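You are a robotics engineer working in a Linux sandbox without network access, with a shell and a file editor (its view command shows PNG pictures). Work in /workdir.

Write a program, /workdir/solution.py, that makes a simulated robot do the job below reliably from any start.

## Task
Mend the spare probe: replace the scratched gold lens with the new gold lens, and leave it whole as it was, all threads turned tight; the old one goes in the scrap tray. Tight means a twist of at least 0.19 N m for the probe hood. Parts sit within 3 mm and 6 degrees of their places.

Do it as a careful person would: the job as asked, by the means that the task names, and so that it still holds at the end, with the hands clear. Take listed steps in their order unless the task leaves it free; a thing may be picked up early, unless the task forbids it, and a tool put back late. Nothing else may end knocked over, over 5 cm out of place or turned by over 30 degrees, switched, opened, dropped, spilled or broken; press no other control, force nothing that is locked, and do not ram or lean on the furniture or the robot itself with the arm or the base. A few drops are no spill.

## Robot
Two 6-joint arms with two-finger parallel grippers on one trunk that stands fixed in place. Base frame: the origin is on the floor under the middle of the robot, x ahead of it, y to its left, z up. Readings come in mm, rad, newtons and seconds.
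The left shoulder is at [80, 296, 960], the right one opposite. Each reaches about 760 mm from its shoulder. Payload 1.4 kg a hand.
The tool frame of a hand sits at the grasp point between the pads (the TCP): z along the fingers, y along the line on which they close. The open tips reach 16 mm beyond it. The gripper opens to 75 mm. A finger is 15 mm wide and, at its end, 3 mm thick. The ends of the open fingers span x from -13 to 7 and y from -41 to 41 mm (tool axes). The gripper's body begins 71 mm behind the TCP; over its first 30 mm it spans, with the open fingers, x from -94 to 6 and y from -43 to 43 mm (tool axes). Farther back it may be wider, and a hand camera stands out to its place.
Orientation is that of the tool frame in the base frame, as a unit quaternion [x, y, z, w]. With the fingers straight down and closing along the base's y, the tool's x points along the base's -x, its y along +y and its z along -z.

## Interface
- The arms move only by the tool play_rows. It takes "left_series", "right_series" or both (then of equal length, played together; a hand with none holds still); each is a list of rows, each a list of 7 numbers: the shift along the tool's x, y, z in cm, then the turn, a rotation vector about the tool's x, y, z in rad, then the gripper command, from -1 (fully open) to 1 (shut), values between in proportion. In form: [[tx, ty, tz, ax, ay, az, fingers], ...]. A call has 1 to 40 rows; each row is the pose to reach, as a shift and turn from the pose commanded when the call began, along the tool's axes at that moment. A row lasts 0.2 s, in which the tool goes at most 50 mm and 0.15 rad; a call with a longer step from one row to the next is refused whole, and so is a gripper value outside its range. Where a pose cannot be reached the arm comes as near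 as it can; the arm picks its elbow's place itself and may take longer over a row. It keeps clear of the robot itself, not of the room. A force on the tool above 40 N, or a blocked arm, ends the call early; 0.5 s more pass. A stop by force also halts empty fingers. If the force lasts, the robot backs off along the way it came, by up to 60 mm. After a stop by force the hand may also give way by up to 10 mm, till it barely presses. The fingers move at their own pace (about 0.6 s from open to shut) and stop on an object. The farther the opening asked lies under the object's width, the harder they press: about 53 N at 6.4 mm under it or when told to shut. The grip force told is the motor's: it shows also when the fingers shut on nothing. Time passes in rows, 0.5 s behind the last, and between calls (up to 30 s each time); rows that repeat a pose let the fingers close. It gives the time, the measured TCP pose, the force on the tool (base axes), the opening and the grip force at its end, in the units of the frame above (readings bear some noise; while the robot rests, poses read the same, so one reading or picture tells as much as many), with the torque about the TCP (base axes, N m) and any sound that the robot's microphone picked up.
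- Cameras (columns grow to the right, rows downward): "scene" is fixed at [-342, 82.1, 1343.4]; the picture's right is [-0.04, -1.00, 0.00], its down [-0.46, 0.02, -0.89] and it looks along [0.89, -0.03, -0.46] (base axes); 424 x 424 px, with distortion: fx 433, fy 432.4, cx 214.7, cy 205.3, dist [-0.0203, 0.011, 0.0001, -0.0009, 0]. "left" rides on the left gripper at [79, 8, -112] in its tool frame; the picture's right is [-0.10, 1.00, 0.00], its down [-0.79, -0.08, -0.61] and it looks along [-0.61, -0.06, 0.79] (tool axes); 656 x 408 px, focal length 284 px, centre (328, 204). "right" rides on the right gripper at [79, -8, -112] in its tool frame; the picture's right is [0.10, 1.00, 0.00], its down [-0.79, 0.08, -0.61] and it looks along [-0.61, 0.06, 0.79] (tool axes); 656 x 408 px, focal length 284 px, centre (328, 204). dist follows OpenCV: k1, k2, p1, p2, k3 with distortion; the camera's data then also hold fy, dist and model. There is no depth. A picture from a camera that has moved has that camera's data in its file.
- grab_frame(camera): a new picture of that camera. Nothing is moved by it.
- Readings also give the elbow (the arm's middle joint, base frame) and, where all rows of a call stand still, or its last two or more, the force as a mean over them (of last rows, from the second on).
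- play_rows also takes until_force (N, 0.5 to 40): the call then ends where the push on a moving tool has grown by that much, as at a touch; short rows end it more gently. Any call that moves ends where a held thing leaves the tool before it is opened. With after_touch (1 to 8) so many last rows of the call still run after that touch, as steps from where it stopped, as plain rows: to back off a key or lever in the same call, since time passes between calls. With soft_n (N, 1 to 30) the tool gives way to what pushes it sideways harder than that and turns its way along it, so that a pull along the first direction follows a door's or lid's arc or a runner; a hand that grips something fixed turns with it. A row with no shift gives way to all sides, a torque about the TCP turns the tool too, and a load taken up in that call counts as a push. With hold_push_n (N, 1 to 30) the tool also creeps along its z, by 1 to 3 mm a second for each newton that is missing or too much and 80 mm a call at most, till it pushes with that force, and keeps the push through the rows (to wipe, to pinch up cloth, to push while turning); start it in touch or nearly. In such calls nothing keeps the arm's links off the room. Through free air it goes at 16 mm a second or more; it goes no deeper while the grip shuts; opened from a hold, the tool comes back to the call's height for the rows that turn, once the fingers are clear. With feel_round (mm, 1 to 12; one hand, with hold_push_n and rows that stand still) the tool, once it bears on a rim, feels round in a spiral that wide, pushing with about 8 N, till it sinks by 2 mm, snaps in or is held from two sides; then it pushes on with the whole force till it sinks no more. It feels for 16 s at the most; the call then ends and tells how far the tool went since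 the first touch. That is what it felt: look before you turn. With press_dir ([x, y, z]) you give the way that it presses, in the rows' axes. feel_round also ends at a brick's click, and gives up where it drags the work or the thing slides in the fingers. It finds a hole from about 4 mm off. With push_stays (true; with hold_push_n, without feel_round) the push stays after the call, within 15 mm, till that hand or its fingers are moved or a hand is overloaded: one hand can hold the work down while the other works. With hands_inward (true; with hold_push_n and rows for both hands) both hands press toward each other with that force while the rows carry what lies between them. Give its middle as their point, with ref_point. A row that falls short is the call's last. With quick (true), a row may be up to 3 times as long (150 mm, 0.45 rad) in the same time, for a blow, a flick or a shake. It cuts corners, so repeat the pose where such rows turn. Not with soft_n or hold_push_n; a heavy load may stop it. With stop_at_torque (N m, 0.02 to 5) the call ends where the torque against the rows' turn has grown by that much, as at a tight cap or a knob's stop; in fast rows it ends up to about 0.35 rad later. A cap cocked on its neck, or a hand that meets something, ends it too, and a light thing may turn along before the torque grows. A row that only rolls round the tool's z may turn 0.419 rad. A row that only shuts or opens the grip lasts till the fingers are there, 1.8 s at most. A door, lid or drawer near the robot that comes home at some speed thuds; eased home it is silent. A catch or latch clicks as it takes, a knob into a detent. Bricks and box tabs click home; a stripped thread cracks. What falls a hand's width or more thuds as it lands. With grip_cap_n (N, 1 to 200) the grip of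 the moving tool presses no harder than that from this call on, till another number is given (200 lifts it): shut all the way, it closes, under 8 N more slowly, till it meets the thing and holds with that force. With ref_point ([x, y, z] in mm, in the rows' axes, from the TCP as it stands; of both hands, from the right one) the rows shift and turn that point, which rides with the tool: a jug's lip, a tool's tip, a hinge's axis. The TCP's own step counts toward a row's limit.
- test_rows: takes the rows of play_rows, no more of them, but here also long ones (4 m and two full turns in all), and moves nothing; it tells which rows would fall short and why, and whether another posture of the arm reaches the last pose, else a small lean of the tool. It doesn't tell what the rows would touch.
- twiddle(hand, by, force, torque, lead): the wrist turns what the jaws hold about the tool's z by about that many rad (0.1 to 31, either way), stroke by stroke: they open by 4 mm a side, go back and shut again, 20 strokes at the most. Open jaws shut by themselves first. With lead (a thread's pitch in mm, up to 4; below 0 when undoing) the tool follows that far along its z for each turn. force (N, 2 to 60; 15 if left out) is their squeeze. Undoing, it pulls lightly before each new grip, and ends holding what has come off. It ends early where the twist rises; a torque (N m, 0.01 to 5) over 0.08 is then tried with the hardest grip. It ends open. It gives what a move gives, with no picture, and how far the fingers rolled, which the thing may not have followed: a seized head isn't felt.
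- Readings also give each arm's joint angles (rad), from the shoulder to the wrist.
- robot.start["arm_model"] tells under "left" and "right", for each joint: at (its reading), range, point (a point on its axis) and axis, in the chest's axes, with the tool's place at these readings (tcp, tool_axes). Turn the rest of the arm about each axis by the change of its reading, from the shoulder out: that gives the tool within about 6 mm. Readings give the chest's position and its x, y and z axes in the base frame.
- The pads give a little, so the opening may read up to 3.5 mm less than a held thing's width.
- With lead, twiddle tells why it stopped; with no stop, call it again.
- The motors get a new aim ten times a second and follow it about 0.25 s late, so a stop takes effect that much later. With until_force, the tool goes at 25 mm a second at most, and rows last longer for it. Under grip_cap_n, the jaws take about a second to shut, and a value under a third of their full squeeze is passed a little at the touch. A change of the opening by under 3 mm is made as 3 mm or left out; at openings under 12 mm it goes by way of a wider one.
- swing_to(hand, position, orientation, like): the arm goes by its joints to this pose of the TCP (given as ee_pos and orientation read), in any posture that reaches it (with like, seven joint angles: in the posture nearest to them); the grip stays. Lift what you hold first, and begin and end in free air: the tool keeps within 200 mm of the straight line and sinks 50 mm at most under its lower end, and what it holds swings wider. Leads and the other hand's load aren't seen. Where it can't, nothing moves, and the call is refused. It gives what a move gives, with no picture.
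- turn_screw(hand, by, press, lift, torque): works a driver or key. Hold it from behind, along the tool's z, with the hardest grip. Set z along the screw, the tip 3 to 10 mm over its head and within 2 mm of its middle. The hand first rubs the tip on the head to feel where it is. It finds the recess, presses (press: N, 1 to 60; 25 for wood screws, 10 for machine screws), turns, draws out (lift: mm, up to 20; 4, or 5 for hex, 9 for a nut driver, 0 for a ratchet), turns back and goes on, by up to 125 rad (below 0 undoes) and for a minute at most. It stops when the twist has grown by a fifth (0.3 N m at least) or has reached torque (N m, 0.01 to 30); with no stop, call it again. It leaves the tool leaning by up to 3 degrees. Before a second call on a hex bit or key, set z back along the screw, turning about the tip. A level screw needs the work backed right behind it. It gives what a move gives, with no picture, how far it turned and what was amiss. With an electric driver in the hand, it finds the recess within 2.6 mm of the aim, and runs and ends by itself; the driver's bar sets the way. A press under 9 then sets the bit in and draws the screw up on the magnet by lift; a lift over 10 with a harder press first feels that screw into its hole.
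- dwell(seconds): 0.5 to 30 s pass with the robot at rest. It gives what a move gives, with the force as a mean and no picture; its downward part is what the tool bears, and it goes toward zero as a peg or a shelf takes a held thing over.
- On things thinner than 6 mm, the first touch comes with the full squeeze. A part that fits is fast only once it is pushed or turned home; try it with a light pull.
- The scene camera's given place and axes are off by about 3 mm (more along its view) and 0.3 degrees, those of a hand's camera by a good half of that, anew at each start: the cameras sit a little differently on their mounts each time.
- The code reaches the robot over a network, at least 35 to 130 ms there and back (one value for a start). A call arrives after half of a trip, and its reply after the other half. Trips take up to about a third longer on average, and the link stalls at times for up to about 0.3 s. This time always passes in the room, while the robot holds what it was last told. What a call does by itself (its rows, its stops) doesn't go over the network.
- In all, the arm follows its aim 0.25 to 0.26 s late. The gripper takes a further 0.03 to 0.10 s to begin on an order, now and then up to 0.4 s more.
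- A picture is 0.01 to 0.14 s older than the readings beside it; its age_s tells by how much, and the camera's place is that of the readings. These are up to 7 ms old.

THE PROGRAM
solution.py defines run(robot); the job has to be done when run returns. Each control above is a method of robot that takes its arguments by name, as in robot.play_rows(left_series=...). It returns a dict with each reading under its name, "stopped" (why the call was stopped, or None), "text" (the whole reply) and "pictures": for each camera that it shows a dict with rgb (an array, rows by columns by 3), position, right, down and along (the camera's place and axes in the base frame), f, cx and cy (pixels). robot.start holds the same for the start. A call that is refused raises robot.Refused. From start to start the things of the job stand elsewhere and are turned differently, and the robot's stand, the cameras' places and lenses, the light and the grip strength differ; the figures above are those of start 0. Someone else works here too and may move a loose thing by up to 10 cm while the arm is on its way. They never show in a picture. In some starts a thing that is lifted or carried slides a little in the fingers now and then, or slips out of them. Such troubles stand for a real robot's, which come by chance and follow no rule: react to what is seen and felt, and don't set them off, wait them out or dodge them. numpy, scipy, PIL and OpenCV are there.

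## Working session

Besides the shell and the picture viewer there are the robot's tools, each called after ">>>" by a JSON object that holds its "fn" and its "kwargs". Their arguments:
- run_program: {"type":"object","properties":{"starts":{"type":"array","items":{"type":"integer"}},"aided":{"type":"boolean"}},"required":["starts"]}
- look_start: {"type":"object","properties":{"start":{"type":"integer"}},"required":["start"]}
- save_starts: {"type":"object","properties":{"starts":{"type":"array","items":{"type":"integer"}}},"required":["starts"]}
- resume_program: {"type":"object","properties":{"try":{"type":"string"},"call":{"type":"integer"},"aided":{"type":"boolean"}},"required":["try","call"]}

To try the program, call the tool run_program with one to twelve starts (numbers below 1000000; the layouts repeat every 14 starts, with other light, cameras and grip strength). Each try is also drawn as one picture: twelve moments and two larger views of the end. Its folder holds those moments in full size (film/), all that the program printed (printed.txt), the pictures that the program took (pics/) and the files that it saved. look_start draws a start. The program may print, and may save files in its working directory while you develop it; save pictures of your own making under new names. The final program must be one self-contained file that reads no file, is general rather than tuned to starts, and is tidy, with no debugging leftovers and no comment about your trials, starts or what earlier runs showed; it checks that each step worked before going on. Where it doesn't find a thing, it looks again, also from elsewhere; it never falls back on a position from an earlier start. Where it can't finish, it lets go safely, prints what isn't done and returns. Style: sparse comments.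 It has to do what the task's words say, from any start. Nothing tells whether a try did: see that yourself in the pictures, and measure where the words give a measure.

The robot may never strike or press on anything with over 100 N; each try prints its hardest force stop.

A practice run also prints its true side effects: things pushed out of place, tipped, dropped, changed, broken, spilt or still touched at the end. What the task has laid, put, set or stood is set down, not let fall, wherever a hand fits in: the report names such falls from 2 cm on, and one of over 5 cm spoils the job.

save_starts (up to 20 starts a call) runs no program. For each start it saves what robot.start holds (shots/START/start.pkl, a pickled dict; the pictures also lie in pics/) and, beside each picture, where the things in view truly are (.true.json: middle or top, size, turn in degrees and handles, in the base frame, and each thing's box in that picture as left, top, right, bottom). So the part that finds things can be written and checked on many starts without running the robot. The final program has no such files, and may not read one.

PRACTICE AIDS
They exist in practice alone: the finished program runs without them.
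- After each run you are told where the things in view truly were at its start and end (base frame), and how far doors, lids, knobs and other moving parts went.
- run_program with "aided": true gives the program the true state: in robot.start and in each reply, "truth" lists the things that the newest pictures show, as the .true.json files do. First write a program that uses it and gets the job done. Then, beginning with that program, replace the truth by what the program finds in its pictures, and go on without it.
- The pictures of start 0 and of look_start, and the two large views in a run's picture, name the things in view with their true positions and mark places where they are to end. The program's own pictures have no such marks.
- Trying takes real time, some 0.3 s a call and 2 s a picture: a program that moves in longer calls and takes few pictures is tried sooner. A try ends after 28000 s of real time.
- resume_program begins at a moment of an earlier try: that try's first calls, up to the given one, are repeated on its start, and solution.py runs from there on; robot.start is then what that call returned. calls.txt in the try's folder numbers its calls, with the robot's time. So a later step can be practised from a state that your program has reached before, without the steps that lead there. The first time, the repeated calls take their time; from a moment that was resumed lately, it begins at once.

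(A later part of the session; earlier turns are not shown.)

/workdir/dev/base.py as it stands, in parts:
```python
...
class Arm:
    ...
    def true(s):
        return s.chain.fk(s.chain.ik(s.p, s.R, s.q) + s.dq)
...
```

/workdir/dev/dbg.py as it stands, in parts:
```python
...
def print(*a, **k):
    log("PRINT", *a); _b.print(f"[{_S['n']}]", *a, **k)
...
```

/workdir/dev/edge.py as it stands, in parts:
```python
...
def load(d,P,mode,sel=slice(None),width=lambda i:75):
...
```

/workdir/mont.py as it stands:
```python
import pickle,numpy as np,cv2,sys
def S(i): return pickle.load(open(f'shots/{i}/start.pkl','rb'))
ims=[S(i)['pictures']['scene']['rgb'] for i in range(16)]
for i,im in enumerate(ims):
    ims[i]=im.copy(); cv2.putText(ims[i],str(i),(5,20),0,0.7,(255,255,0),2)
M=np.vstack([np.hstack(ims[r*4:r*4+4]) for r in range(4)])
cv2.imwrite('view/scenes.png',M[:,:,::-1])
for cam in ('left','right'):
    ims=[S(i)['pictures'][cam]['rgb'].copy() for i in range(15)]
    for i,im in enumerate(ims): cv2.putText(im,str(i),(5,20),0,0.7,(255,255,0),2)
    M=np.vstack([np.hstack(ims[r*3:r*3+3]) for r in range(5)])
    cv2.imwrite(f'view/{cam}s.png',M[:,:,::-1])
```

```bash
cd /workdir; sed -n 1,420p src/p3_job.py
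```

```text
# ---------------------------------------------------------------- the job

PINCH = np.array([-2.0, 0.0, 8.0])
CELL, MAP_CORNER, MAP_SIZE = 4.0, np.array([240.0, -260.0]), (140, 180)
# distance and bearing from the shoulder, height, lean of the fingers
LOOKOUTS = [(300, -2, 1000, 8), (290, -24, 1000, 16), (310, -47, 1000, 10), (430, -32, 990, 20),
            (260, -58, 1000, 8), (250, -34, 1000, 6), (380, -12, 1000, 16), (420, -55, 990, 18)]
TRAY_SIDES, TRAY_HEIGHT, TRAY_FLOOR = np.array([100.0, 85.0]), 24.0, 3.0
TRAY = np.array([(x * a, y * b, z) for a, b in ((50, 39.5), (47, 42.5))
                 for x in (-1, 1) for y in (-1, 1) for z in (0, TRAY_HEIGHT)])
STROKE_PITCH = np.radians(16)
TIGHT = 0.58  # N m as read: the twist asked for, the wrist's friction and a margin
TRIES = 5


def upright(p, heading=0.0):
    return pose(p, turn(UP * heading))


def hand_points(width):
    w = width / 2
    edges = [((x0, s * (w + 4), 17), (x1, s * (w + 22), -71)) for x0, x1 in ((6, 7), (-12, -70)) for s in (-1, 1)]
    edges += [((x, -62, z), (x, 62, z)) for x, z in ((7, -66), (-94, -66))]
    edges += [((7, y, -90), (100, y, -100)) for y in (-18, 8, 34)] + [((105, -18, -135), (105, 34, -135))]
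    return np.vstack([np.linspace(a, b, 10) for a, b in edges])


def clear_of(X, top, radius):
    """How far some points stay from an upright cylinder on the table."""
    return np.maximum(norm(X[:, :2] - top[:2], axis=1) - radius, X[:, 2] - top[2]).min()


class Part:
    """A ring of some colour, or the hood. The fingertips reach `depth` under its top."""

    def __init__(self, name, colour=None):
        self.name, self.colour = name, colour
        self.shape, self.radius, self.height, self.depth = (RING, 15, 21, 11.5) if colour else (HOOD, 22.2, HOOD_HEIGHT, 39)
        self.at = None  # where its top is, while it stands loose

    def standing(self, xy, floor=TABLE):
        return np.r_[xy[:2], floor + self.height]

    def grasp(self, top, heading, pitch):
        R = facing(heading, pitch)
        return pose(top + (8 * np.cos(pitch) + 8 * np.sin(pitch) - self.depth) * UP - R @ PINCH, R)

    def hand(self, top, heading, pitch):
        return apply(self.grasp(top, heading, pitch), hand_points(2 * self.radius + 18))


class Job:
    def __init__(self, robot):
        self.robot = robot
        self.arm = Arm(robot)
        self.eye = Tracker(self.arm)
        self.hood, self.old, self.new = Part("hood"), Part("scratched lens", "gold"), Part("new lens", "gold")
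        self.parts = [self.hood, self.old, self.new]
        self.stack, self.turns = [self.hood], 0.0  # what is on the probe, and how far the hood is undone
        self.probe_known, self.tray, self.table = False, None, np.zeros(MAP_SIZE, np.uint8)
        self.held = self.hold = None

    # ---- where things are

    def on_probe(self, height):
        return self.eye.probe()[:3, 3] + height * UP

    def near_probe(self, p):
        return norm(p[:2] - self.eye.x[:2]) < 15

    def seat_height(self, part):
        if part is self.hood:
            return HOOD_TOP + np.clip(self.turns, 0, THREAD)
        return SEAT + RING_STEP * (1 + (self.stack + [part]).index(part))

    def top_of(self, part):
        return self.on_probe(self.seat_height(part)) if part in self.stack else part.at

    def probe_shape(self):
        if self.hood in self.stack:
            return Probe().put(HOOD, self.seat_height(self.hood), seen=self.turns == 0)
        return Probe(len(self.stack))

    def in_tray(self, p):
        return (np.abs(apply(inv(self.tray), np.r_[p[:2], TABLE])[:2]) < TRAY_SIDES / 2 - 6).all()

    def look(self, probe=True):
        view = self.eye.look()
        if self.held:
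            self.refit_hold(view)
        if probe and self.probe_known:
            score, x, spread = self.eye.measure(view, self.probe_shape())
            if score > 0.55:
                self.eye.accept(view, x, spread)
        if self.held:
            self.hold = self.eye.seat() @ view.held
        return view

    def refit_hold(self, view):
        """Finds how the held part sits in the fingers; it is taken to have tipped only if that fits far better."""
        T, clear = self.arm.tool @ self.hold, view.open
        view.open = view.frame
        firm, tipped = (view.fit(self.held.shape, T, spread_of([3, 1.5, 3], [0.5, tip, 0.1], T[:3, :3]), 8) for tip in (0.5, 6))
        score, d, _ = tipped if tipped[0] > firm[0] + 0.12 else firm
        view.open, view.hold_seen = clear, score > 0.5
        if view.hold_seen:
            T = nudged(T, d)
        view.held = inv(view.camera) @ T
        view.cover(apply(T, self.held.shape.hull()))

    def refit(self, view, part, near, slack=6.0):
        """The top of a part that stands near a place, or None."""
        score, d, _ = view.fit(part.shape, upright(near), spread_of([slack, slack, 2.5], [0.7, 0.7, 0.1]), 2.5 * slack)
        return near + d[:3] if score > 0.55 else None

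    def check_probe(self, view, part):
        """Notes whether a part sits on the probe or only lies on top of it; False if it is not there."""
        top = self.on_probe(self.seat_height(part))
        for rise in (0, SPIGOT):
            score, d, _ = view.fit(part.shape, upright(top + rise * UP), spread_of([1 + rise / 3] * 2 + [2], [2, 2, 0.1]), 4)
            log("check_probe", part.name, rise, score, d[:3], np.degrees(d[3:5]))
            if score > 0.55 and abs(d[2]) < 6:
                seated = abs(rise + d[2]) < 2.5 and norm(d[:2]) < 2.5 and norm(d[3:5]) < 0.08
                self.stack = [other for other in self.stack if other is not part] + [part] * bool(seated)
                part.at = None if seated else top + rise * UP + d[:3]
                return True
        return False

    def spot(self, view, part, near):
        """Looks for a part anywhere on the table, from a place outward. Gives its top, or None."""
        if part.colour:
            found = [view.footprint(patch, TABLE + SPIGOT, TABLE + part.height) for patch in view.patches(part.colour, 25)]
            places = [middle for middle, sides, _ in found if 14 < sides.min() and sides.max() < 45]
        else:
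            places = view.spots_of(view.dark_spots(), TABLE + part.height, 8.7)[:, :2]
        others = [other.at[:2] for other in self.parts if other.colour == part.colour and other is not part and other.at is not None]
        for xy in sorted(places, key=lambda xy: norm(xy - near[:2])):
            if any(norm(xy - other) < 25 for other in others) or part is self.new and self.old.at is not None and self.in_tray(xy):
                continue
            if (top := self.refit(view, part, part.standing(xy), 8)) is not None:
                return top

    def spot_tray(self, view):
        """Gives the share of the tray that shows in a view, and its pose."""
        view.cover(apply(self.eye.probe(), self.probe_shape().hull()))
        if self.hood.at is not None:
            view.cover(self.hood.at + HOOD.hull())
        for patch in view.patches("orange", 200)[:2]:
            overlap, T = view.fit_box(patch, TRAY)
            if overlap > 0.78:
                return view.pick(view.open, view.project(apply(T, TRAY))).mean(), T
        return 0.0, None

    def notice(self, view):
        """Notes where the tray and the loose rings in a view have been moved to; tells whether the tray shows."""
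        share, tray = self.spot_tray(view)
        if share >= 0.4:
            if self.old.at is not None and self.in_tray(self.old.at):
                self.old.at = self.old.at + tray[:3, 3] - self.tray[:3, 3]
            self.tray = tray
        for part in self.parts:
            if part.colour and part.at is not None and not self.near_probe(part.at):
                top = self.spot(view, part, part.at)
                if top is not None and norm(top - part.at) > 12:
                    part.at = top
        return share >= 0.4

    def map_table(self, view):
        cells = np.dstack([MAP_CORNER + CELL * np.moveaxis(np.indices(MAP_SIZE), 0, -1), np.full(MAP_SIZE, TABLE)])
        around = view.project(apply(self.eye.probe(), np.vstack([circle(0, r, 40)[0] for r in (70, 90)])))
        self.table |= view.pick(view.bare_top(around), view.project(cells))

    def lookouts(self):
        for r, bearing, z, pitch in LOOKOUTS:
            bearing = np.radians(bearing)
            yield pose(np.r_[self.arm.chain.point[0, :2] + r * turn(UP * bearing)[:2, 0], z], facing(bearing, np.radians(pitch)))

    def look_around(self):
        self.arm.jaws(20)
        for goal in self.lookouts():
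            self.travel(goal)
            yield self.look()

    def find_probe(self):
        """Goes from lookout to lookout till two of them agree on the probe; gives the views."""
        views, guessed = [], False
        for view in self.look_around():
            views.append(view)
            if guessed and not self.probe_known:
                score, x, spread = self.eye.measure(view, self.probe_shape(), 28)
                self.probe_known = score > 0.6
                if self.probe_known:
                    self.eye.accept(view, x, spread)
            if not self.probe_known:
                guessed = self.eye.find_probe(view) or guessed
            if self.probe_known and len(views) >= 4:
                return views
        raise Trouble("the probe was not found")

    def survey(self):
        """Finds the probe, the bare table, the tray and the new lens."""
        views = self.find_probe()
        first, last = self.stroke_ends()
        self.arm.jaws(70)
        for share in (0.15, 0.85, 0.5):  # views from three sides tell the joints' offsets
            self.travel(self.at_hood(first + share * (last - first), 64))
            self.look()
        shown = 0.0
        for k, view in enumerate(itertools.chain(map(self.eye.recall, views), self.look_around())):
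            self.map_table(view)
            shown, self.tray = max((shown, self.tray), self.spot_tray(view), key=lambda tray: tray[0])
            if (top := self.spot(view, self.new, self.eye.x)) is not None:
                self.new.at = top
            if k + 1 >= len(views) and shown >= 0.4 and self.new.at is not None:
                return
        raise Trouble("the tray or the new lens was not found")

    def locate(self, part):
        """Looks for a part and the tray, first from above the hand's place and then from the lookouts."""
        near, found, tray_seen = self.arm.tool[:3, 3], False, part is not self.old
        part.at = None
        self.stack = [other for other in self.stack if other is not part]
        self.arm.move(raised(self.arm.tool, np.clip(TABLE + part.height + 110 - near[2], 30, 110)), 10)
        for view in itertools.chain([self.look()], self.look_around()):
            if not found:
                found = self.check_probe(view, part)
            tray_seen = self.notice(view) or tray_seen
            if not found:
                part.at = self.spot(view, part, near)
                found = part.at is not None
            if found and tray_seen:
                return
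        raise Trouble(f"the {'tray' if found else part.name} was not found")

    # ---- where the hand may go

    def clearance(self, X, but=None, probe=True):
        """How far some points stay from the things on the table."""
        gaps = [np.inf]
        if self.probe_known and probe:
            height = self.seat_height(self.stack[-1]) if self.stack else SEAT
            gaps += [clear_of(X, self.on_probe(height), 24), clear_of(X, self.on_probe(14), 52)]
        gaps += [clear_of(X, part.at, part.radius) for part in self.parts if part.at is not None and part is not but]
        if self.tray is not None:
            outside = (np.abs(apply(inv(self.tray), X)[:, :2]) - TRAY_SIDES / 2 + 2).max(1)
            gaps.append(np.maximum(np.abs(outside) - 2, X[:, 2] - TABLE - TRAY_HEIGHT).min())
        return min(gaps)

    def travel(self, goal):
        """Goes up, across and down to a pose, as high over the things on the way as they need."""
        arm, start, X = self.arm, self.arm.tool, hand_points(self.arm.width)
        if self.held:
            X = np.vstack([X, apply(self.hold, self.held.shape.hull())])
        d = gap(goal, start)
        n = 3 + int(max(norm(d[:3]) / 15, norm(d[3:]) / 0.1))
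        path = [nudged(start, d * k) for k in np.linspace(0, 1, n)]
        need = np.array([T[2, 3] + next(dz for dz in range(0, 999, 4) if self.clearance(apply(raised(T, dz), X)) > 26) for T in path])
        apart = np.abs(np.arange(n) - np.arange(n)[:, None]) * norm(d[:2]) / (n - 1)
        roof = (need - 0.7 * np.maximum(apart - 20, 0)).max(1)
        path = [raised(T, z - T[2, 3]) for T, z in zip(path, roof)]
        if roof[0] > start[2, 3] + 6:
            arm.move(path[0], 10)
            arm.settle(path[0], 4, 3)
        arm.follow(path[1:])
        if roof[-1] > goal[2, 3] + 6:
            arm.move(goal, 10)

    def best_heading(self, part, top, pitch):
        """How well the hand gets at a part that stands there (below 0: not at all), and facing which way."""
        best = (-np.inf, None)
        for swing in (0, 15, -15, 30, -30, 45, -45, 60, -60, 80, -80):
            heading = self.arm.chain.bearing(top) + np.radians(swing)
            merit = min(self.clearance(part.hand(top, heading, pitch), part, not self.near_probe(top)) - 5, 12 - abs(swing) / 15)
            if merit > best[0]:
                T = part.grasp(top, heading, pitch)
                room = min(self.arm.room(T), self.arm.room(raised(T, part.depth + 40)) + 0.04)
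                best = max(best, (min(merit, 100 * (room - 0.09)), heading), key=lambda way: way[0])
        return best

    def best_pitch(self, part, tops):
        """How well the hand gets at a part in all these places, and with which lean of the fingers."""
        best = (-np.inf, 0.0)
        for pitch in np.radians(np.arange(16, 49, 4)):
            if 12 - 12 * pitch > best[0] - 12 * best[1]:
                merit = min(self.best_heading(part, top, pitch)[0] for top in tops)
                best = max(best, (merit, pitch), key=lambda way: way[0] - 12 * way[1])
        return best

    def scrap_spot(self):
        """The tray's middle, or a place in it nearer to the arm if that is far off."""
        middle, shoulder = self.tray[:2, 3], self.arm.chain.point[0, :2]
        distance = norm(middle - shoulder)
        xy = middle + (shoulder - middle) / distance * np.clip((distance - 590) / 2, 0, 12)
        return self.old.standing(xy, TABLE + TRAY_FLOOR)

    def free_spot(self, part):
        """A place on the table that is out of the way of all that is still to do."""
        busy = []
        for other, top in [(p, p.at) for p in self.parts if p.at is not None and p is not part] + [(self.old, self.scrap_spot())]:
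            pitch = self.best_pitch(other, [top])[1]
            busy.append(other.hand(top, self.best_heading(other, top, pitch)[1], pitch))
        edge = cv2.distanceTransform(cv2.morphologyEx(self.table, cv2.MORPH_CLOSE, np.ones((3, 3))), cv2.DIST_L2, 5) * CELL
        ranked = []
        for cell in np.argwhere(edge[::3, ::3] > part.radius + 14) * 3:
            xy = MAP_CORNER + CELL * cell
            apart = self.clearance(np.r_[xy, 0][None], part)
            if apart > part.radius + 20 and clear_of(np.vstack(busy), part.standing(xy), part.radius) > 12:
                far = 0.15 * norm(xy - self.eye.x[:2]) + 0.4 * max(0, self.arm.chain.distance(xy) - 490)
                ranked.append((min(apart, 75) + 0.7 * min(edge[tuple(cell)], 60) - far, *xy))
        best = (-2, None)
        for _, *xy in sorted(ranked, reverse=True)[:60:2]:
            top = part.standing(xy)
            merit = self.best_heading(part, top, self.pitch_now())[0] if self.held else self.best_pitch(part, [top])[0]
            best = max(best, (merit, top), key=lambda spot: spot[0])
            if merit >= 7:
                break
        if best[1] is None:
            raise Trouble(f"there is no room on the table for the {part.name}")
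        return best[1]

    # ---- taking and putting

    def take(self, part, target):
        """Grips a part so that the hand also gets to the target with it, and lifts it."""
        arm, top = self.arm, self.top_of(part)
        merit, pitch = self.best_pitch(part, [top, target])
        if merit < -2:
            raise Trouble(f"the hand cannot get at the {part.name}")
        heading, on_probe = self.best_heading(part, top, pitch)[1], self.near_probe(top)

        def aim(height, slack):
            view = self.look(on_probe)
            if part not in self.stack:
                seen = self.refit(view, part, part.at, slack)
                if seen is None or norm(seen - part.at) > 3 * slack:
                    raise Trouble(f"the {part.name} is not where it was")
                part.at = seen
            return raised(part.grasp(self.top_of(part), heading, pitch), height)

        arm.jaws(2 * part.radius + 26)
        self.travel(raised(part.grasp(top, heading, pitch), part.depth + 26))
        arm.settle(aim(part.depth + 18, 7), 2)
        arm.move(raised(part.grasp(self.top_of(part), heading, pitch), 10), 8)
        arm.glide(aim(0.5, 3), 4)
        arm.settle(aim(0, 3), 0.6)
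        hold = inv(arm.tool) @ upright(self.top_of(part), heading)
        hold[1, 3] = 0
        if not arm.clamp(2 * part.radius, 25):
            raise Trouble(f"the fingers missed the {part.name}")
        start = arm.tool
        if on_probe and not arm.glide(raised(start, 9), 3, 7):
            raise Trouble(f"the {part.name} does not come off")
        self.held, self.hold, part.at = part, hold, None
        self.stack = [other for other in self.stack if other is not part]
        if on_probe and part is self.hood:
            arm.glide(raised(start, 66), 7, 12)
        else:
            arm.move(raised(start, 25), 6)
        if not self.look(on_probe).hold_seen:
            raise Trouble(f"the {part.name} is not seen in the fingers")

    def carrying(self, top, heading):
        return upright(top, heading) @ inv(self.hold)

    def held_top(self):
        return (self.arm.tool @ self.hold)[:3, 3]

    def pitch_now(self):
        return np.arccos(-self.hold[2, 2])

    def release(self):
        arm, part = self.arm, self.held
        arm.relax()
        part.at, self.held = self.held_top(), None
        arm.jaws(2 * part.radius + 16)
        arm.move(raised(arm.tool, part.depth + 20), 8)

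    def set_down(self, top, scrap=False):
        arm, part = self.arm, self.held
        heading = self.best_heading(part, top, self.pitch_now())[1]
        self.travel(self.carrying(top + (50 if scrap else 35) * UP, heading))
        tray_seen = self.notice(self.look(False))
        if scrap:
            if not tray_seen or norm(self.scrap_spot() - top) > 25:
                raise Trouble("the tray is not where it was")
            top = self.scrap_spot()
            arm.settle(self.carrying(top + 35 * UP, heading), 3, 3)
        elif self.clearance(np.r_[top[:2], 0][None]) < part.radius + 10:
            raise Trouble(f"the place for the {part.name} is taken")
        arm.move(self.carrying(top + 14 * UP, heading), 8)
        if arm.glide(self.carrying(top - 18 * UP, heading), 3) or self.held_top()[2] > top[2] + 10:
            raise Trouble(f"the {part.name} does not come to rest at the table's height")
        self.release()
        part.at = self.refit(self.look(False), part, part.at)
        if part.at is None:
            raise Trouble(f"the {part.name} does not stand where it was put")

    def line_up(self, height, heading, within, aside=0):
        """Brings the held part's top to that height on the probe's axis, by sight."""
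        for _ in range(4):
            if not self.look().hold_seen:
                raise Trouble(f"the {self.held.name} is not seen in the fingers")
            goal = self.carrying(self.on_probe(height) + aside, heading)
            miss = gap(goal, self.arm.tool)
            log("line_up", -miss[:3], np.degrees(-miss[3:]))
            if abs(miss[2]) > 3:
                self.arm.glide(goal, 3 if miss[2] > -15 else 6)
            elif norm(miss[:2]) < within and miss[2] < 1.2:
                return
            self.arm.settle(goal, 0.7 * within)

    def insert(self):
        """Lowers the held part into its place on the probe; where it meets the rim, it tries again a little aside."""
        arm, part, height = self.arm, self.held, self.seat_height(self.held)
        heading = self.best_heading(part, self.on_probe(height), self.pitch_now())[1]
        self.travel(self.carrying(self.on_probe(height + (72 if part is self.hood else 26)), heading))
        if part is self.hood:
            self.line_up(height + 59, heading, 1.2)
        for k in range(8):
            aside = 0.75 * np.sqrt(k) * turn(UP * 2.4 * k)[0]
```

```bash
cd /workdir; sed -n 421,900p src/p3_job.py
```

```text
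            self.line_up(height + (14 if part is self.hood else 8), heading, 0.6, aside)
            for push in (4.5, 7):
                if self.held_top()[2] > TABLE + height + 1.8:
                    arm.glide(self.carrying(self.on_probe(height - 4) + aside, heading), 2, push)
            log("seat", k, self.held_top() - self.on_probe(height))
            if self.held_top()[2] < TABLE + height + 3.5:
                break
        else:
            raise Trouble(f"the {part.name} does not go in")
        self.release()
        self.stack.append(part)
        if not self.check_probe(self.look(), part) or part not in self.stack:
            raise Trouble(f"the {part.name} does not sit in its place")

    # ---- the hood's thread

    def stroke_ends(self):
        axis = self.on_probe(HOOD_TOP)
        bearing = self.arm.chain.bearing(axis)
        for swing in np.radians(np.arange(90, 20, -10)):
            if all(self.arm.room(self.hood.grasp(axis, bearing + s, STROKE_PITCH)) > 0.08 for s in (-swing, swing)):
                return bearing - swing, bearing + swing
        raise Trouble("the hood is out of reach")

    def at_hood(self, heading, above=0.0):
        return self.hood.grasp(self.on_probe(self.seat_height(self.hood) + above), heading, STROKE_PITCH)

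    def revolve(self, start, end, above=0.0):
        self.arm.follow([self.at_hood(heading, above) for heading in np.linspace(start, end, 2 + int(abs(end - start) / 0.1))[1:]])

    def reach_hood(self):
        arm, heading = self.arm, np.mean(self.stroke_ends())
        arm.jaws(70)
        self.travel(self.at_hood(heading, 64))
        arm.settle(self.at_hood(heading, 52), 2)
        arm.move(self.at_hood(heading, 2), 8)
        self.look()
        return heading

    def grip_hood(self, start, heading, look):
        self.revolve(start, heading)
        if look:
            self.look()
        self.arm.settle(self.at_hood(heading), 1.2, 4)
        if not self.arm.clamp(2 * self.hood.radius, 35):
            raise Trouble("the fingers missed the hood")

    def loosen_grip(self):
        self.arm.relax()
        self.arm.jaws(64)

    def unscrew(self):
        first, last = self.stroke_ends()
        heading, goal = self.reach_hood(), max(THREAD + 0.4, self.turns + 0.9)
        while self.turns < goal:
            self.grip_hood(heading, first, heading != last)
            self.turns += (last - first) / (2 * np.pi)
            self.revolve(first, last)
            self.loosen_grip()
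            heading = last
        self.revolve(last, (first + last) / 2)
        self.arm.move(raised(self.arm.tool, 58), 8)

    def tighten(self):
        """Turns the hood down, in ever shorter steps, till the twist tells that it is tight."""
        arm, (first, last) = self.arm, self.stroke_ends()
        heading, tight = self.reach_hood(), False
        while self.turns > -1.6 and not tight:
            self.grip_hood(heading, last, self.turns == THREAD)
            heading = last
            while heading > first + 0.01 and not tight:
                step = min(heading - first, 0.025 if arm.twist > 0.3 else np.clip(np.pi * (self.turns - 0.1), 0.08, 0.8))
                self.turns -= step / (2 * np.pi)
                self.revolve(heading, heading - step, -0.7)
                heading, tight = heading - step, arm.twist > TIGHT
                log("screw", self.turns, heading, arm.twist, arm.width)
            self.loosen_grip()
        arm.move(raised(arm.tool, 62), 8)
        if not tight or self.turns > 0.7:
            raise Trouble("the hood jams in its thread" if tight else "the hood does not get tight")
        self.turns = 0.0
        if not self.check_probe(self.look(), self.hood) or self.hood not in self.stack:
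            raise Trouble("the hood is not seen to be down")

    # ---- the steps

    def move_right_arm_aside(self):
        start = read_pose(self.robot.start, "right")
        if start[1, 3] > -220:
            goal = pose([start[0, 3], -260, start[2, 3]], start[:3, :3])
            self.robot.play_rows(right_series=[row(start, nudged(start, gap(goal, start) * k / 12), -1) for k in range(1, 13)])

    def park(self, part):
        if part in self.stack or self.near_probe(part.at):
            spot = self.free_spot(part)
            self.take(part, spot)
            self.set_down(spot)

    def remove_hood(self):
        if self.hood in self.stack:
            self.unscrew()
        self.park(self.hood)

    def read_stack(self):
        """Tells the three rings on the probe by the colours of their flanks."""
        self.stack = [Part("ring", "gold") for _ in range(3)]
        for swing in (0, 0.5, -0.5):
            top = self.top_of(self.stack[-1])
            self.travel(self.old.grasp(top + 45 * UP, self.arm.chain.bearing(top) + swing, STROKE_PITCH))
            view = self.look()
            toward = np.arctan2(*(view.camera[:3, 3] - top)[1::-1])
            flank = 15 * np.array([turn(UP * (toward + a))[0] * [1, -1, 1] for a in np.linspace(-0.7, 0.7, 9)])
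            shares = {name: [view.pick(view.colour(name), view.project(self.on_probe(SEAT + RING_STEP * (k + 0.5)) + flank)).mean()
                             for k in range(3)] for name in ("gold", "blue", "red")}
            log("stack", shares)
            order = max(itertools.permutations(shares), key=lambda order: sum(shares[name][k] for k, name in enumerate(order)))
            if sum(shares[name][k] > 0.4 for k, name in enumerate(order)) >= 2:
                self.stack = [self.old if name == "gold" else Part(f"{name} ring", name) for name in order]
                self.parts += [part for part in self.stack if part is not self.old]
                return
        raise Trouble("the rings on the probe cannot be told apart")

    def scrap(self, part):
        if part in self.stack or not self.in_tray(part.at):
            self.take(part, self.scrap_spot())
            self.set_down(self.scrap_spot(), scrap=True)
        if not self.in_tray(part.at):
            raise Trouble(f"the {part.name} is not in the tray")

    def fit(self, part):
        if part not in self.stack:
            self.take(part, self.on_probe(self.seat_height(part)))
            self.insert()

    def refit_hood(self, part):
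        if part in self.stack and self.turns < THREAD:
            self.remove_hood()
        self.turns = THREAD
        self.fit(part)
        self.tighten()

    def let_go(self):
        """Frees the hand: what it carries is set down on the table."""
        arm = self.arm
        if self.held and arm.load:
            if self.near_probe(self.held_top()):
                arm.glide(raised(arm.tool, max(1, TABLE + self.seat_height(self.held) + 1.6 * self.held.depth - self.held_top()[2])), 6, 12)
            self.set_down(self.free_spot(self.held))
        elif arm.width > 5:
            arm.relax()
            arm.jaws(min(75, arm.width + 18))
        self.held = None

    def persist(self, step, part):
        """Does a step; after a mishap it frees the hand, finds the part again and tries anew."""
        for attempt in range(TRIES):
            try:
                if attempt:
                    self.let_go()
                    self.locate(part)
                return step(part)
            except Trouble as trouble:
                print(f"{part.name}: {trouble}")
        raise Trouble(f"gave up on the {part.name}")

    def work(self):
        """Does the job, and yields after each of its STEPS."""
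        self.move_right_arm_aside()
        self.survey()
        self.persist(lambda _: self.remove_hood(), self.hood)
        yield
        self.read_stack()
        upper = self.stack[self.stack.index(self.old) + 1:]
        for part in reversed(upper):
            self.persist(self.park, part)
        self.persist(self.scrap, self.old)
        yield
        self.persist(self.fit, self.new)
        yield
        for part in upper:
            self.persist(self.fit, part)
        yield
        self.persist(self.refit_hood, self.hood)
        yield

    def withdraw(self):
        for _ in range(3):
            try:
                self.let_go()
                return self.travel(next(self.lookouts()))
            except Trouble as trouble:
                print("Withdrawing:", trouble)


STEPS = ["take off the hood", "put the scratched lens in the tray", "fit the new lens", "put the other rings back",
         "screw the hood on tight"]


def run(robot):
    job, to_do = Job(robot), list(STEPS)
    try:
        for _ in job.work():
            to_do.pop(0)
    except (Trouble, robot.Refused) as trouble:
        print(f"Stopped: {trouble}. Not done: {'; '.join(to_do)}.")
    job.withdraw()
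```

```bash
cd /workdir; cat dev/build.sh dev/dbg.py dev/lib.py dev/lg.sh dev/holds.sh dev/mont.py
```

```text
#!/bin/bash
cd /workdir
{ cat src/p1_arm.py; echo; cat src/p2_eye.py; echo; cat src/p3_job.py; for f in "$@"; do cat dev/$f.py; done; } > solution.py
python3 -c "import ast;ast.parse(open('solution.py').read())"


# ======================= DEBUG HOOKS
import sys as _sys, time as _time, traceback as _tb, pickle as _pk, builtins as _b
np.set_printoptions(precision=1, suppress=True, linewidth=200)
_S = {"t": 0, "n": 0, "truth": [], "fits": [], "pic": 0}
_LOG = []
def log(*a):
    _LOG.append(" ".join(str(x) for x in [f"[{_S['n']:4d} {_S['t']:6.1f}]", *[round(float(x), 2) if isinstance(x, (float, np.floating)) else x for x in a]]))
def print(*a, **k):
    log("PRINT", *a); _b.print(f"[{_S['n']}]", *a, **k)
class _Robot:
    def __init__(s, r): s._r = r; s.start = r.start; s.Refused = r.Refused
    def __getattr__(s, n):
        f = getattr(s._r, n)
        def g(**k):
            _S["n"] += 1
            rep = f(**k)
            _S["t"] = rep.get("t", _S["t"]) or _S["t"]
            if n == "grab_frame": _S["truth"] = rep.get("truth") or []; _S["pic"] += 1
            else: _S["rep"] = rep
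            if rep.get("stopped") or "out of reach" in rep.get("text", ""): log("STOP", n, rep.get("stopped"), "|", rep["text"][:420].replace("\n", " "))
            return rep
        return g
def truth(name):
    T = _S["truth"]
    T = T.get("things", []) if isinstance(T, dict) else T
    for t in T:
        if t["name"] == name and "centre" in t: return t
def _wrap(cls, name, after=None):
    f = getattr(cls, name)
    def g(self, *a, **k):
        if after is None: log(">>", name, *[getattr(x, "name", x) for x in a])
        r = f(self, *a, **k)
        if after: after(self, r, *a, **k)
        return r
    setattr(cls, name, g)
def _after_fit(view, r, shape, T, *a, **k):
    view.__dict__.setdefault("fits", []).append((shape, inv(view.camera) @ nudged(T, r[1]), r[0]))
_wrap(View, "fit", _after_fit)
_VIEWS = []
def _after_look(job, view, *a, **k):
    _VIEWS.append((_S["n"], view))
    s = [f"{f[2]:.2f}" for f in view.__dict__.get("fits", [])]
    extra = []
    if job.held:
        H = job.arm.tool @ job.hold
        extra += ["held", H[:3, 3] - job.on_probe(0), "lean", H[:2, 2] * 57.3, "hold", job.hold[:3, 3], round(np.degrees(job.pitch_now()), 1)]
    for n in ("probe hood", "red stop ring", "blue lens", "scratched gold lens", "gold lens", "scrap tray"):
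        t = truth(n)
        if t: extra += [f"\n        T {n}: {t['centre']} z{t.get('foot_top_z')} tilt {t.get('tilt')} yaw {t.get('yaw')}"] if _S.get(n) != t["centre"] + [t.get("tilt")] else []; _S[n] = t["centre"] + [t.get("tilt")]
    log("look", _S["pic"], s, "probe", job.eye.x[:2], "off", job.arm.error * 1000, *extra)
_wrap(Job, "look", _after_look)
_wrap(Job, "refit", lambda j, r, v, p, near, *a, **k: log("refit", p.name, round(v.fits[-1][2], 2), near, r))
_wrap(Job, "spot_tray", lambda j, r, v: log("tray", r[0], r[1] is not None and (r[1][:2, 3], round(np.degrees(np.arctan2(r[1][1, 0], r[1][0, 0]))))))
_wrap(Job, "free_spot", lambda j, r, p: log("spot", p.name, r))
_wrap(Job, "best_pitch", lambda j, r, p, t: len(t) > 1 and log("pitch", p.name, r[0], np.degrees(r[1])))
for _n in ("survey", "unscrew", "take", "set_down", "insert", "tighten", "release", "let_go", "locate"): _wrap(Job, _n)
_PLAYS = []
_play = Arm.play
def _p(self, aims, **k):
    a0, q0 = self.aim.copy(), self.q.copy()
    try: _play(self, aims, **k)
    finally:
        rep = _S["rep"]
        fr = _sys._getframe(1); who = []
        while fr and len(who) < 4: who.append(fr.f_code.co_name); fr = fr.f_back
        _PLAYS.append(dict(n=_S["n"], a0=a0, q0=q0, aims=np.array(aims), q=self.q.copy(), who=who, held=bool(_S["job"].held), width=self.width, tool=self.tool[:3, 3],
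                       F=rep["left_ft_force"], M=rep["left_ft_torque"], lead=self.lead.copy(), qr=np.array(rep["left_joint angles"])[JOINTS]))
Arm.play = _p
def _save(job):
    _pk.dump(_PLAYS, open("plays.pkl", "wb"))
    open("log.txt", "w").write("\n".join(_LOG) + "\n")
    _pk.dump([(n, v.camera, [(sh is RING, C, sc) for sh, C, sc in v.__dict__.get("fits", [])], v.open) for n, v in _VIEWS], open("views.pkl", "wb"))
    for n, v in _VIEWS:
        im = cv2.resize(np.clip(v.rgb[..., ::-1] * 1.5, 0, 255).astype(np.uint8), None, fx=2, fy=2, interpolation=cv2.INTER_CUBIC)
        op, v.open = v.open, np.ones_like(v.open)
        for shape, C, sc in v.__dict__.get("fits", []):
            for x, y in v.outline(shape, v.camera @ C)[1]:
                cv2.circle(im, (int(round(2 * x + .5)), int(round(2 * y + .5))), 1, (0, 255, 0) if sc > .55 else (0, 0, 255), -1)
        cv2.drawContours(im, cv2.findContours(cv2.resize(op, None, fx=2, fy=2, interpolation=0), cv2.RETR_LIST, cv2.CHAIN_APPROX_NONE)[0], -1, (255, 128, 0), 1)
        cv2.imwrite(f"v{n:04d}.jpg", im, [cv2.IMWRITE_JPEG_QUALITY, 80])
    m = cv2.cvtColor(cv2.resize(job.table * 120, None, fx=4, fy=4, interpolation=0), cv2.COLOR_GRAY2BGR)
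    P = lambda p: tuple(int(c) for c in (np.array(p[:2]) - MAP_CORNER)[::-1])
    cv2.circle(m, P(job.eye.x), 27, (255, 255, 255), 2)
    for p in job.parts:
        if p.at is not None: cv2.circle(m, P(p.at), int(p.radius), (0, 255, 255), 2)
    if job.tray is not None: cv2.polylines(m, [np.array([P(x) for x in apply(job.tray, [[50, 42, 0], [-50, 42, 0], [-50, -42, 0], [50, -42, 0]])])], True, (0, 128, 255), 2)
    cv2.imwrite("map.png", m[::-1, ::-1])
_run = run
_init = Job.__init__
def _i(self, r): _S["job"] = self; _init(self, r)
Job.__init__ = _i
def run(robot):
    try: _run(_Robot(robot))
    except Exception: _b.print(_tb.format_exc()[-900:]); log(_tb.format_exc())
    log("end cpu", _time.process_time())
    _save(_S["job"])
import pickle,glob,json,sys,os
def log(*a): pass
exec(open('/workdir/src/p1_arm.py').read()); exec(open('/workdir/src/p2_eye.py').read()); exec(open('/workdir/src/p3_job.py').read())
np.set_printoptions(precision=2,suppress=True,linewidth=200)
def load_views(run):
    V=pickle.load(open(f'{run}/views.pkl','rb'))
    pics=sorted(glob.glob(f'{run}/pics/*_left.png'))[1:]
    out=[]
    for (n,cam,fits,op),f in zip(V,pics):
        v=View.__new__(View); rgb=cv2.imread(f)[...,::-1]
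        v.rgb=cv2.GaussianBlur(rgb.astype(np.float32),(0,0),0.6); j=json.load(open(f[:-4]+'.json')) if os.path.exists(f[:-4]+'.json') else {}
        v.f=j.get('f',284.); v.centre=np.array([j.get('cx',328.),j.get('cy',204.)]); v.camera=cam; v.open=op
        v.frame=cv2.erode(np.ones(rgb.shape[:2],np.uint8),np.ones((7,7)),borderValue=0); v.fits=fits; v.n=n; v.file=f
        out.append(v)
    return out
#!/bin/bash
# lg.sh RUN a b : log lines between calls a and b
awk -v a=$2 -v b=$3 '/^\[/{n=substr($1,2); if(n=="")n=$2; n=n+0} n>=a&&n<=b' /workdir/runs/$1/log.txt | sed 's/off \[[^]]*\]//; s/probe \[[^]]*\]//; s/  */ /g' | cut -c1-${4:-170}
#!/bin/bash
for r in "$@"; do echo -n "$r: "; grep -o "hold \[[^]]*\] [0-9.]*\|>> take [a-z]*\|PRINT.*" /workdir/runs/$r/log.txt | sed 's/hold \[ *\([^ ]*\) *[^ ]* *\([^ ]*\) *\] \(.*\)/ \2/; s/>> take/ |/; s/PRINT/ !!/' | tr -d '\n'; echo; done
import sys,glob,cv2,numpy as np,os
def mont(files,out,cols=3,crop=None,scale=1.0,gain=1.5):
    ims=[]
    for f in files:
        im=cv2.imread(f) if isinstance(f,str) else f
        if crop: im=im[crop[1]:crop[3],crop[0]:crop[2]]
        im=cv2.resize(im,None,fx=scale,fy=scale,interpolation=cv2.INTER_CUBIC if scale>1 else cv2.INTER_AREA)
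        im=np.clip(im.astype(np.float32)*gain,0,255).astype(np.uint8)
        if isinstance(f,str): cv2.putText(im,os.path.basename(f)[:-4],(3,14),0,0.45,(0,255,255),1)
        ims.append(im)
    h=max(i.shape[0] for i in ims); w=max(i.shape[1] for i in ims)
    ims=[cv2.copyMakeBorder(i,0,h-i.shape[0],0,w-i.shape[1],0) for i in ims]
    while len(ims)%cols: ims.append(np.zeros_like(ims[0]))
    cv2.imwrite(out,np.vstack([np.hstack(ims[i:i+cols]) for i in range(0,len(ims),cols)]))
if __name__=='__main__':
    import argparse
    p=argparse.ArgumentParser(); p.add_argument('files',nargs='+'); p.add_argument('-o',default='/workdir/view/m.png'); p.add_argument('-c',type=int,default=3)
    p.add_argument('--crop',type=int,nargs=4); p.add_argument('-s',type=float,default=1); p.add_argument('-g',type=float,default=1.5)
    a=p.parse_args(); mont(a.files,a.o,a.c,a.crop,a.s,a.g)
```

```bash
cd /workdir; cp -r src src_ctx3; dev/holds.sh $(ls runs | grep '^017' | head -12) | cut -c1-260
```

```text
017_start100:  | hood -18.8 -18.6 | red 7. 7.5 | blue 6.3 6.9 | scratched 5.5 5.7 | new 5.5 5.9 4.9 4.6 4.3 | blue 6.7 6.3 5.8 5.9 5.8 | red 6.2 6.6 5.4 5.4 5.3 | hood -20.5 -20.5 -20.5 -20.5 -20.1 -19.9 -19.9
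017_start101:  | hood !! hood: it slipped out of the fingers | hood -19.4 -19.3 | red 6. !! red ring: it slipped out of the fingers | red 5.8 6. | blue !! blue ring: the fingers missed the blue ring | blue 7.1 !! blue ring: it slipped out of the fingers | blue
017_start102:  | hood -19.2 !! hood: it slipped out of the fingers | red 6.5 7. | blue 7. 7.2 | scratched 7.6 7.7 | new 4.4 4.2 4. 4.1 | blue 6. 5.6 5.6 | red 5.8 5.6 5.2 5.3 5.3 | hood -21.1 -21.2 -21.2 -21.2 -21.2 -21.2 -21.1
017_start103:  | hood -19.5 -19.4 | red 6.8 7.4 | blue 7.1 7.4 | scratched 7.9 7.9 | new 5.7 5.1 5.3 5.3 5.2 | blue 6.4 6.6 6. 6.2 6. | red 7.3 7. 6.5 | hood -20.2 -20.2 -20.1 -20.1 -20.3 -20.4
017_start104:  | hood -19.3 -19.4 | red 7.4 7.6 | blue 5.8 6.1 | scratched 8.9 8.6 | new 6.4 5.9 5.2 5.1 | blue 6.7 6.8 6.4 6.4 | red 5.2 5.4 4.6 4.6 4.5 | hood -19.9 -19.7 -19.7 -19.6 -19.7
017_start105:  | hood -20.8 -20.6 | red 6.9 7.5 | blue 6.5 6.6 | scratched 6.2 6.3 | new 5. 4.4 3.9 3.8 | blue 6.2 6.5 5.4 5.1 | red 7.2 6.2 5.7 5.5 5.4 | hood -20.1 -20. -20. -20. -20. -20. -20.1 -20.1
017_start106:  | hood -19.8 -19.7 | red 7.1 7.1 | blue 8.7 9.1 | scratched 7.6 7.4 | new 4.7 4.2 4.2 | blue 7.1 6.9 6.6 | red 6.4 6.5 6.1 | hood -20.5 -20.6 -20.5 -20.5 -20.6 -20.6 -20.6
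017_start109:  | hood -19.1 -19. !! Stopped: the rings on the probe cannot be told apart. Not done: put the scratched lens in the tray; fit the new lens; put the other rings back; screw the hood on tight.
017_start110:  | hood -19.7 -19.6 | red 6.7 6.8 | blue 7.4 8.1 | scratched 7.2 7.5 | new 5.4 5. 4.4 | blue 6.9 7.2 6.8 6.6 6.7 | red 5.5 6.1 4.6 4.7 4.9 | hood -19.3 -19.2 -19.2 -19.3 -19.3 -19.3 -19.5 -19.4 -19.4
017_start111:  !! Stopped: a place is out of the arm's reach. Not done: take off the hood; put the scratched lens in the tray; fit the new lens; put the other rings back; screw the hood on tight.
017_start98:  | hood -19.9 -19.9 | red 6.8 6.6 | blue 7.2 7.3 | scratched 7.1 6.9 | new 5.8 5.3 4.7 4.6 4.6 | blue 5.5 5.9 5.8 | red 6.5 6.8 6.7 6.7 | hood -19.8 -19.8 -19.8 -19.8 -19.9 -19.9 -19.9
017_start99:  | hood -19.4 -19.2 | red 5.4 6.9 | blue 7.1 7.5 | scratched !! scratched lens: the hand cannot get at the scratched lens | scratched 9. 8.7 | new 6.7 5.9 5.6 5.8 5.5 5.3 5.6 5.3 5.4 | blue 6.5 6. 5.1 4.8 5.1 | red 5.7 4.7 3.6 3.7 | hood -20.3 -20
```

View /workdir/start0/pics/000_scene.png

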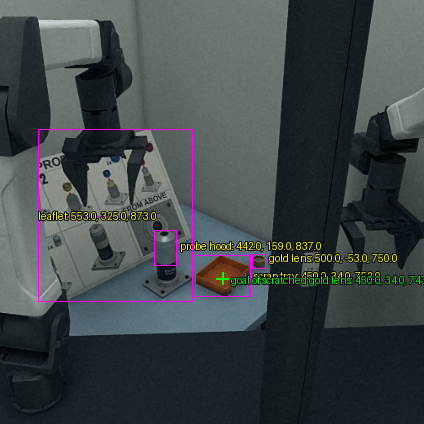

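```bash
cd /workdir; ls shots | head -30; python3 - <<'E'
import json,glob
for s in range(14):
    f=glob.glob(f'shots/{s}/pics/*scene*.true.json')+glob.glob(f'shots/{s}/*scene*.true.json')
    if not f: print(s,'none'); continue
    t=json.load(open(f[0])); t=t.get('things',t) if isinstance(t,dict) else t
    print(s,[(x['name'][:7],x.get('centre'),x.get('yaw'), x.get('size') if x['name']=='leaflet' else '') for x in t if x['name'] in('leaflet','probe hood')])
E
python3 dev/mont.py runs/017_start{98,99,100,102,103,104,105,106,110}/map.png -c 3 -s 0.55 -g 1
```

```text
0
1
10
11
12
13
14
15
16
17
18
19
2
3
4
5
6
7
8
9
0 [('probe h', [442.0, 159.0, 837.0], -45.0, ''), ('leaflet', [553.0, 325.0, 873.0], -47.0, [420.0, 193.0, 265.0])]
1 [('probe h', [513.0, 159.0, 837.0], -45.0, '')]
2 [('probe h', [513.0, 230.0, 837.0], -45.0, ''), ('leaflet', [629.0, 441.0, 873.0], -45.0, [420.0, 193.0, 265.0])]
3 [('probe h', [442.0, 159.0, 837.0], -45.0, ''), ('leaflet', [237.0, 817.0, 873.0], -45.0, [420.0, 193.0, 265.0]), ('leaflet', [528.0, 306.0, 873.0], -47.0, [420.0, 193.0, 265.0])]
4 [('probe h', [477.0, 194.0, 837.0], -45.0, ''), ('leaflet', [631.0, 454.0, 873.0], -45.0, [420.0, 193.0, 265.0])]
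5 [('probe h', [477.0, 124.0, 837.0], -45.0, ''), ('leaflet', [671.0, 282.0, 873.0], -58.0, [420.0, 193.0, 265.0])]
6 [('probe h', [513.0, 159.0, 837.0], -45.0, ''), ('leaflet', [620.0, 306.0, 873.0], -47.0, [420.0, 193.0, 265.0])]
7 [('probe h', [442.0, 159.0, 837.0], -45.0, ''), ('leaflet', [601.0, 392.0, 873.0], -46.0, [420.0, 193.0, 265.0])]
8 [('probe h', [407.0, 124.0, 837.0], -45.0, ''), ('leaflet', [571.0, 369.0, 873.0], -47.0, [420.0, 193.0, 265.0])]
9 [('probe h', [442.0, 159.0, 837.0], -45.0, ''), ('leaflet', [605.0, 387.0, 873.0], -50.0, [420.0, 193.0, 265.0])]
10 [('probe h', [477.0, 124.0, 837.0], -45.0, ''), ('leaflet', [632.0, 331.0, 873.0], -56.0, [420.0, 193.0, 265.0])]
11 [('probe h', [407.0, 124.0, 837.0], -45.0, ''), ('leaflet', [548.0, 364.0, 873.0], -37.0, [420.0, 193.0, 265.0])]
12 [('probe h', [407.0, 124.0, 837.0], -45.0, ''), ('leaflet', [620.0, 294.0, 873.0], -52.0, [420.0, 193.0, 265.0])]
13 [('probe h', [513.0, 89.0, 837.0], -45.0, ''), ('leaflet', [611.0, 332.0, 873.0], -57.0, [420.0, 193.0, 265.0])]
```

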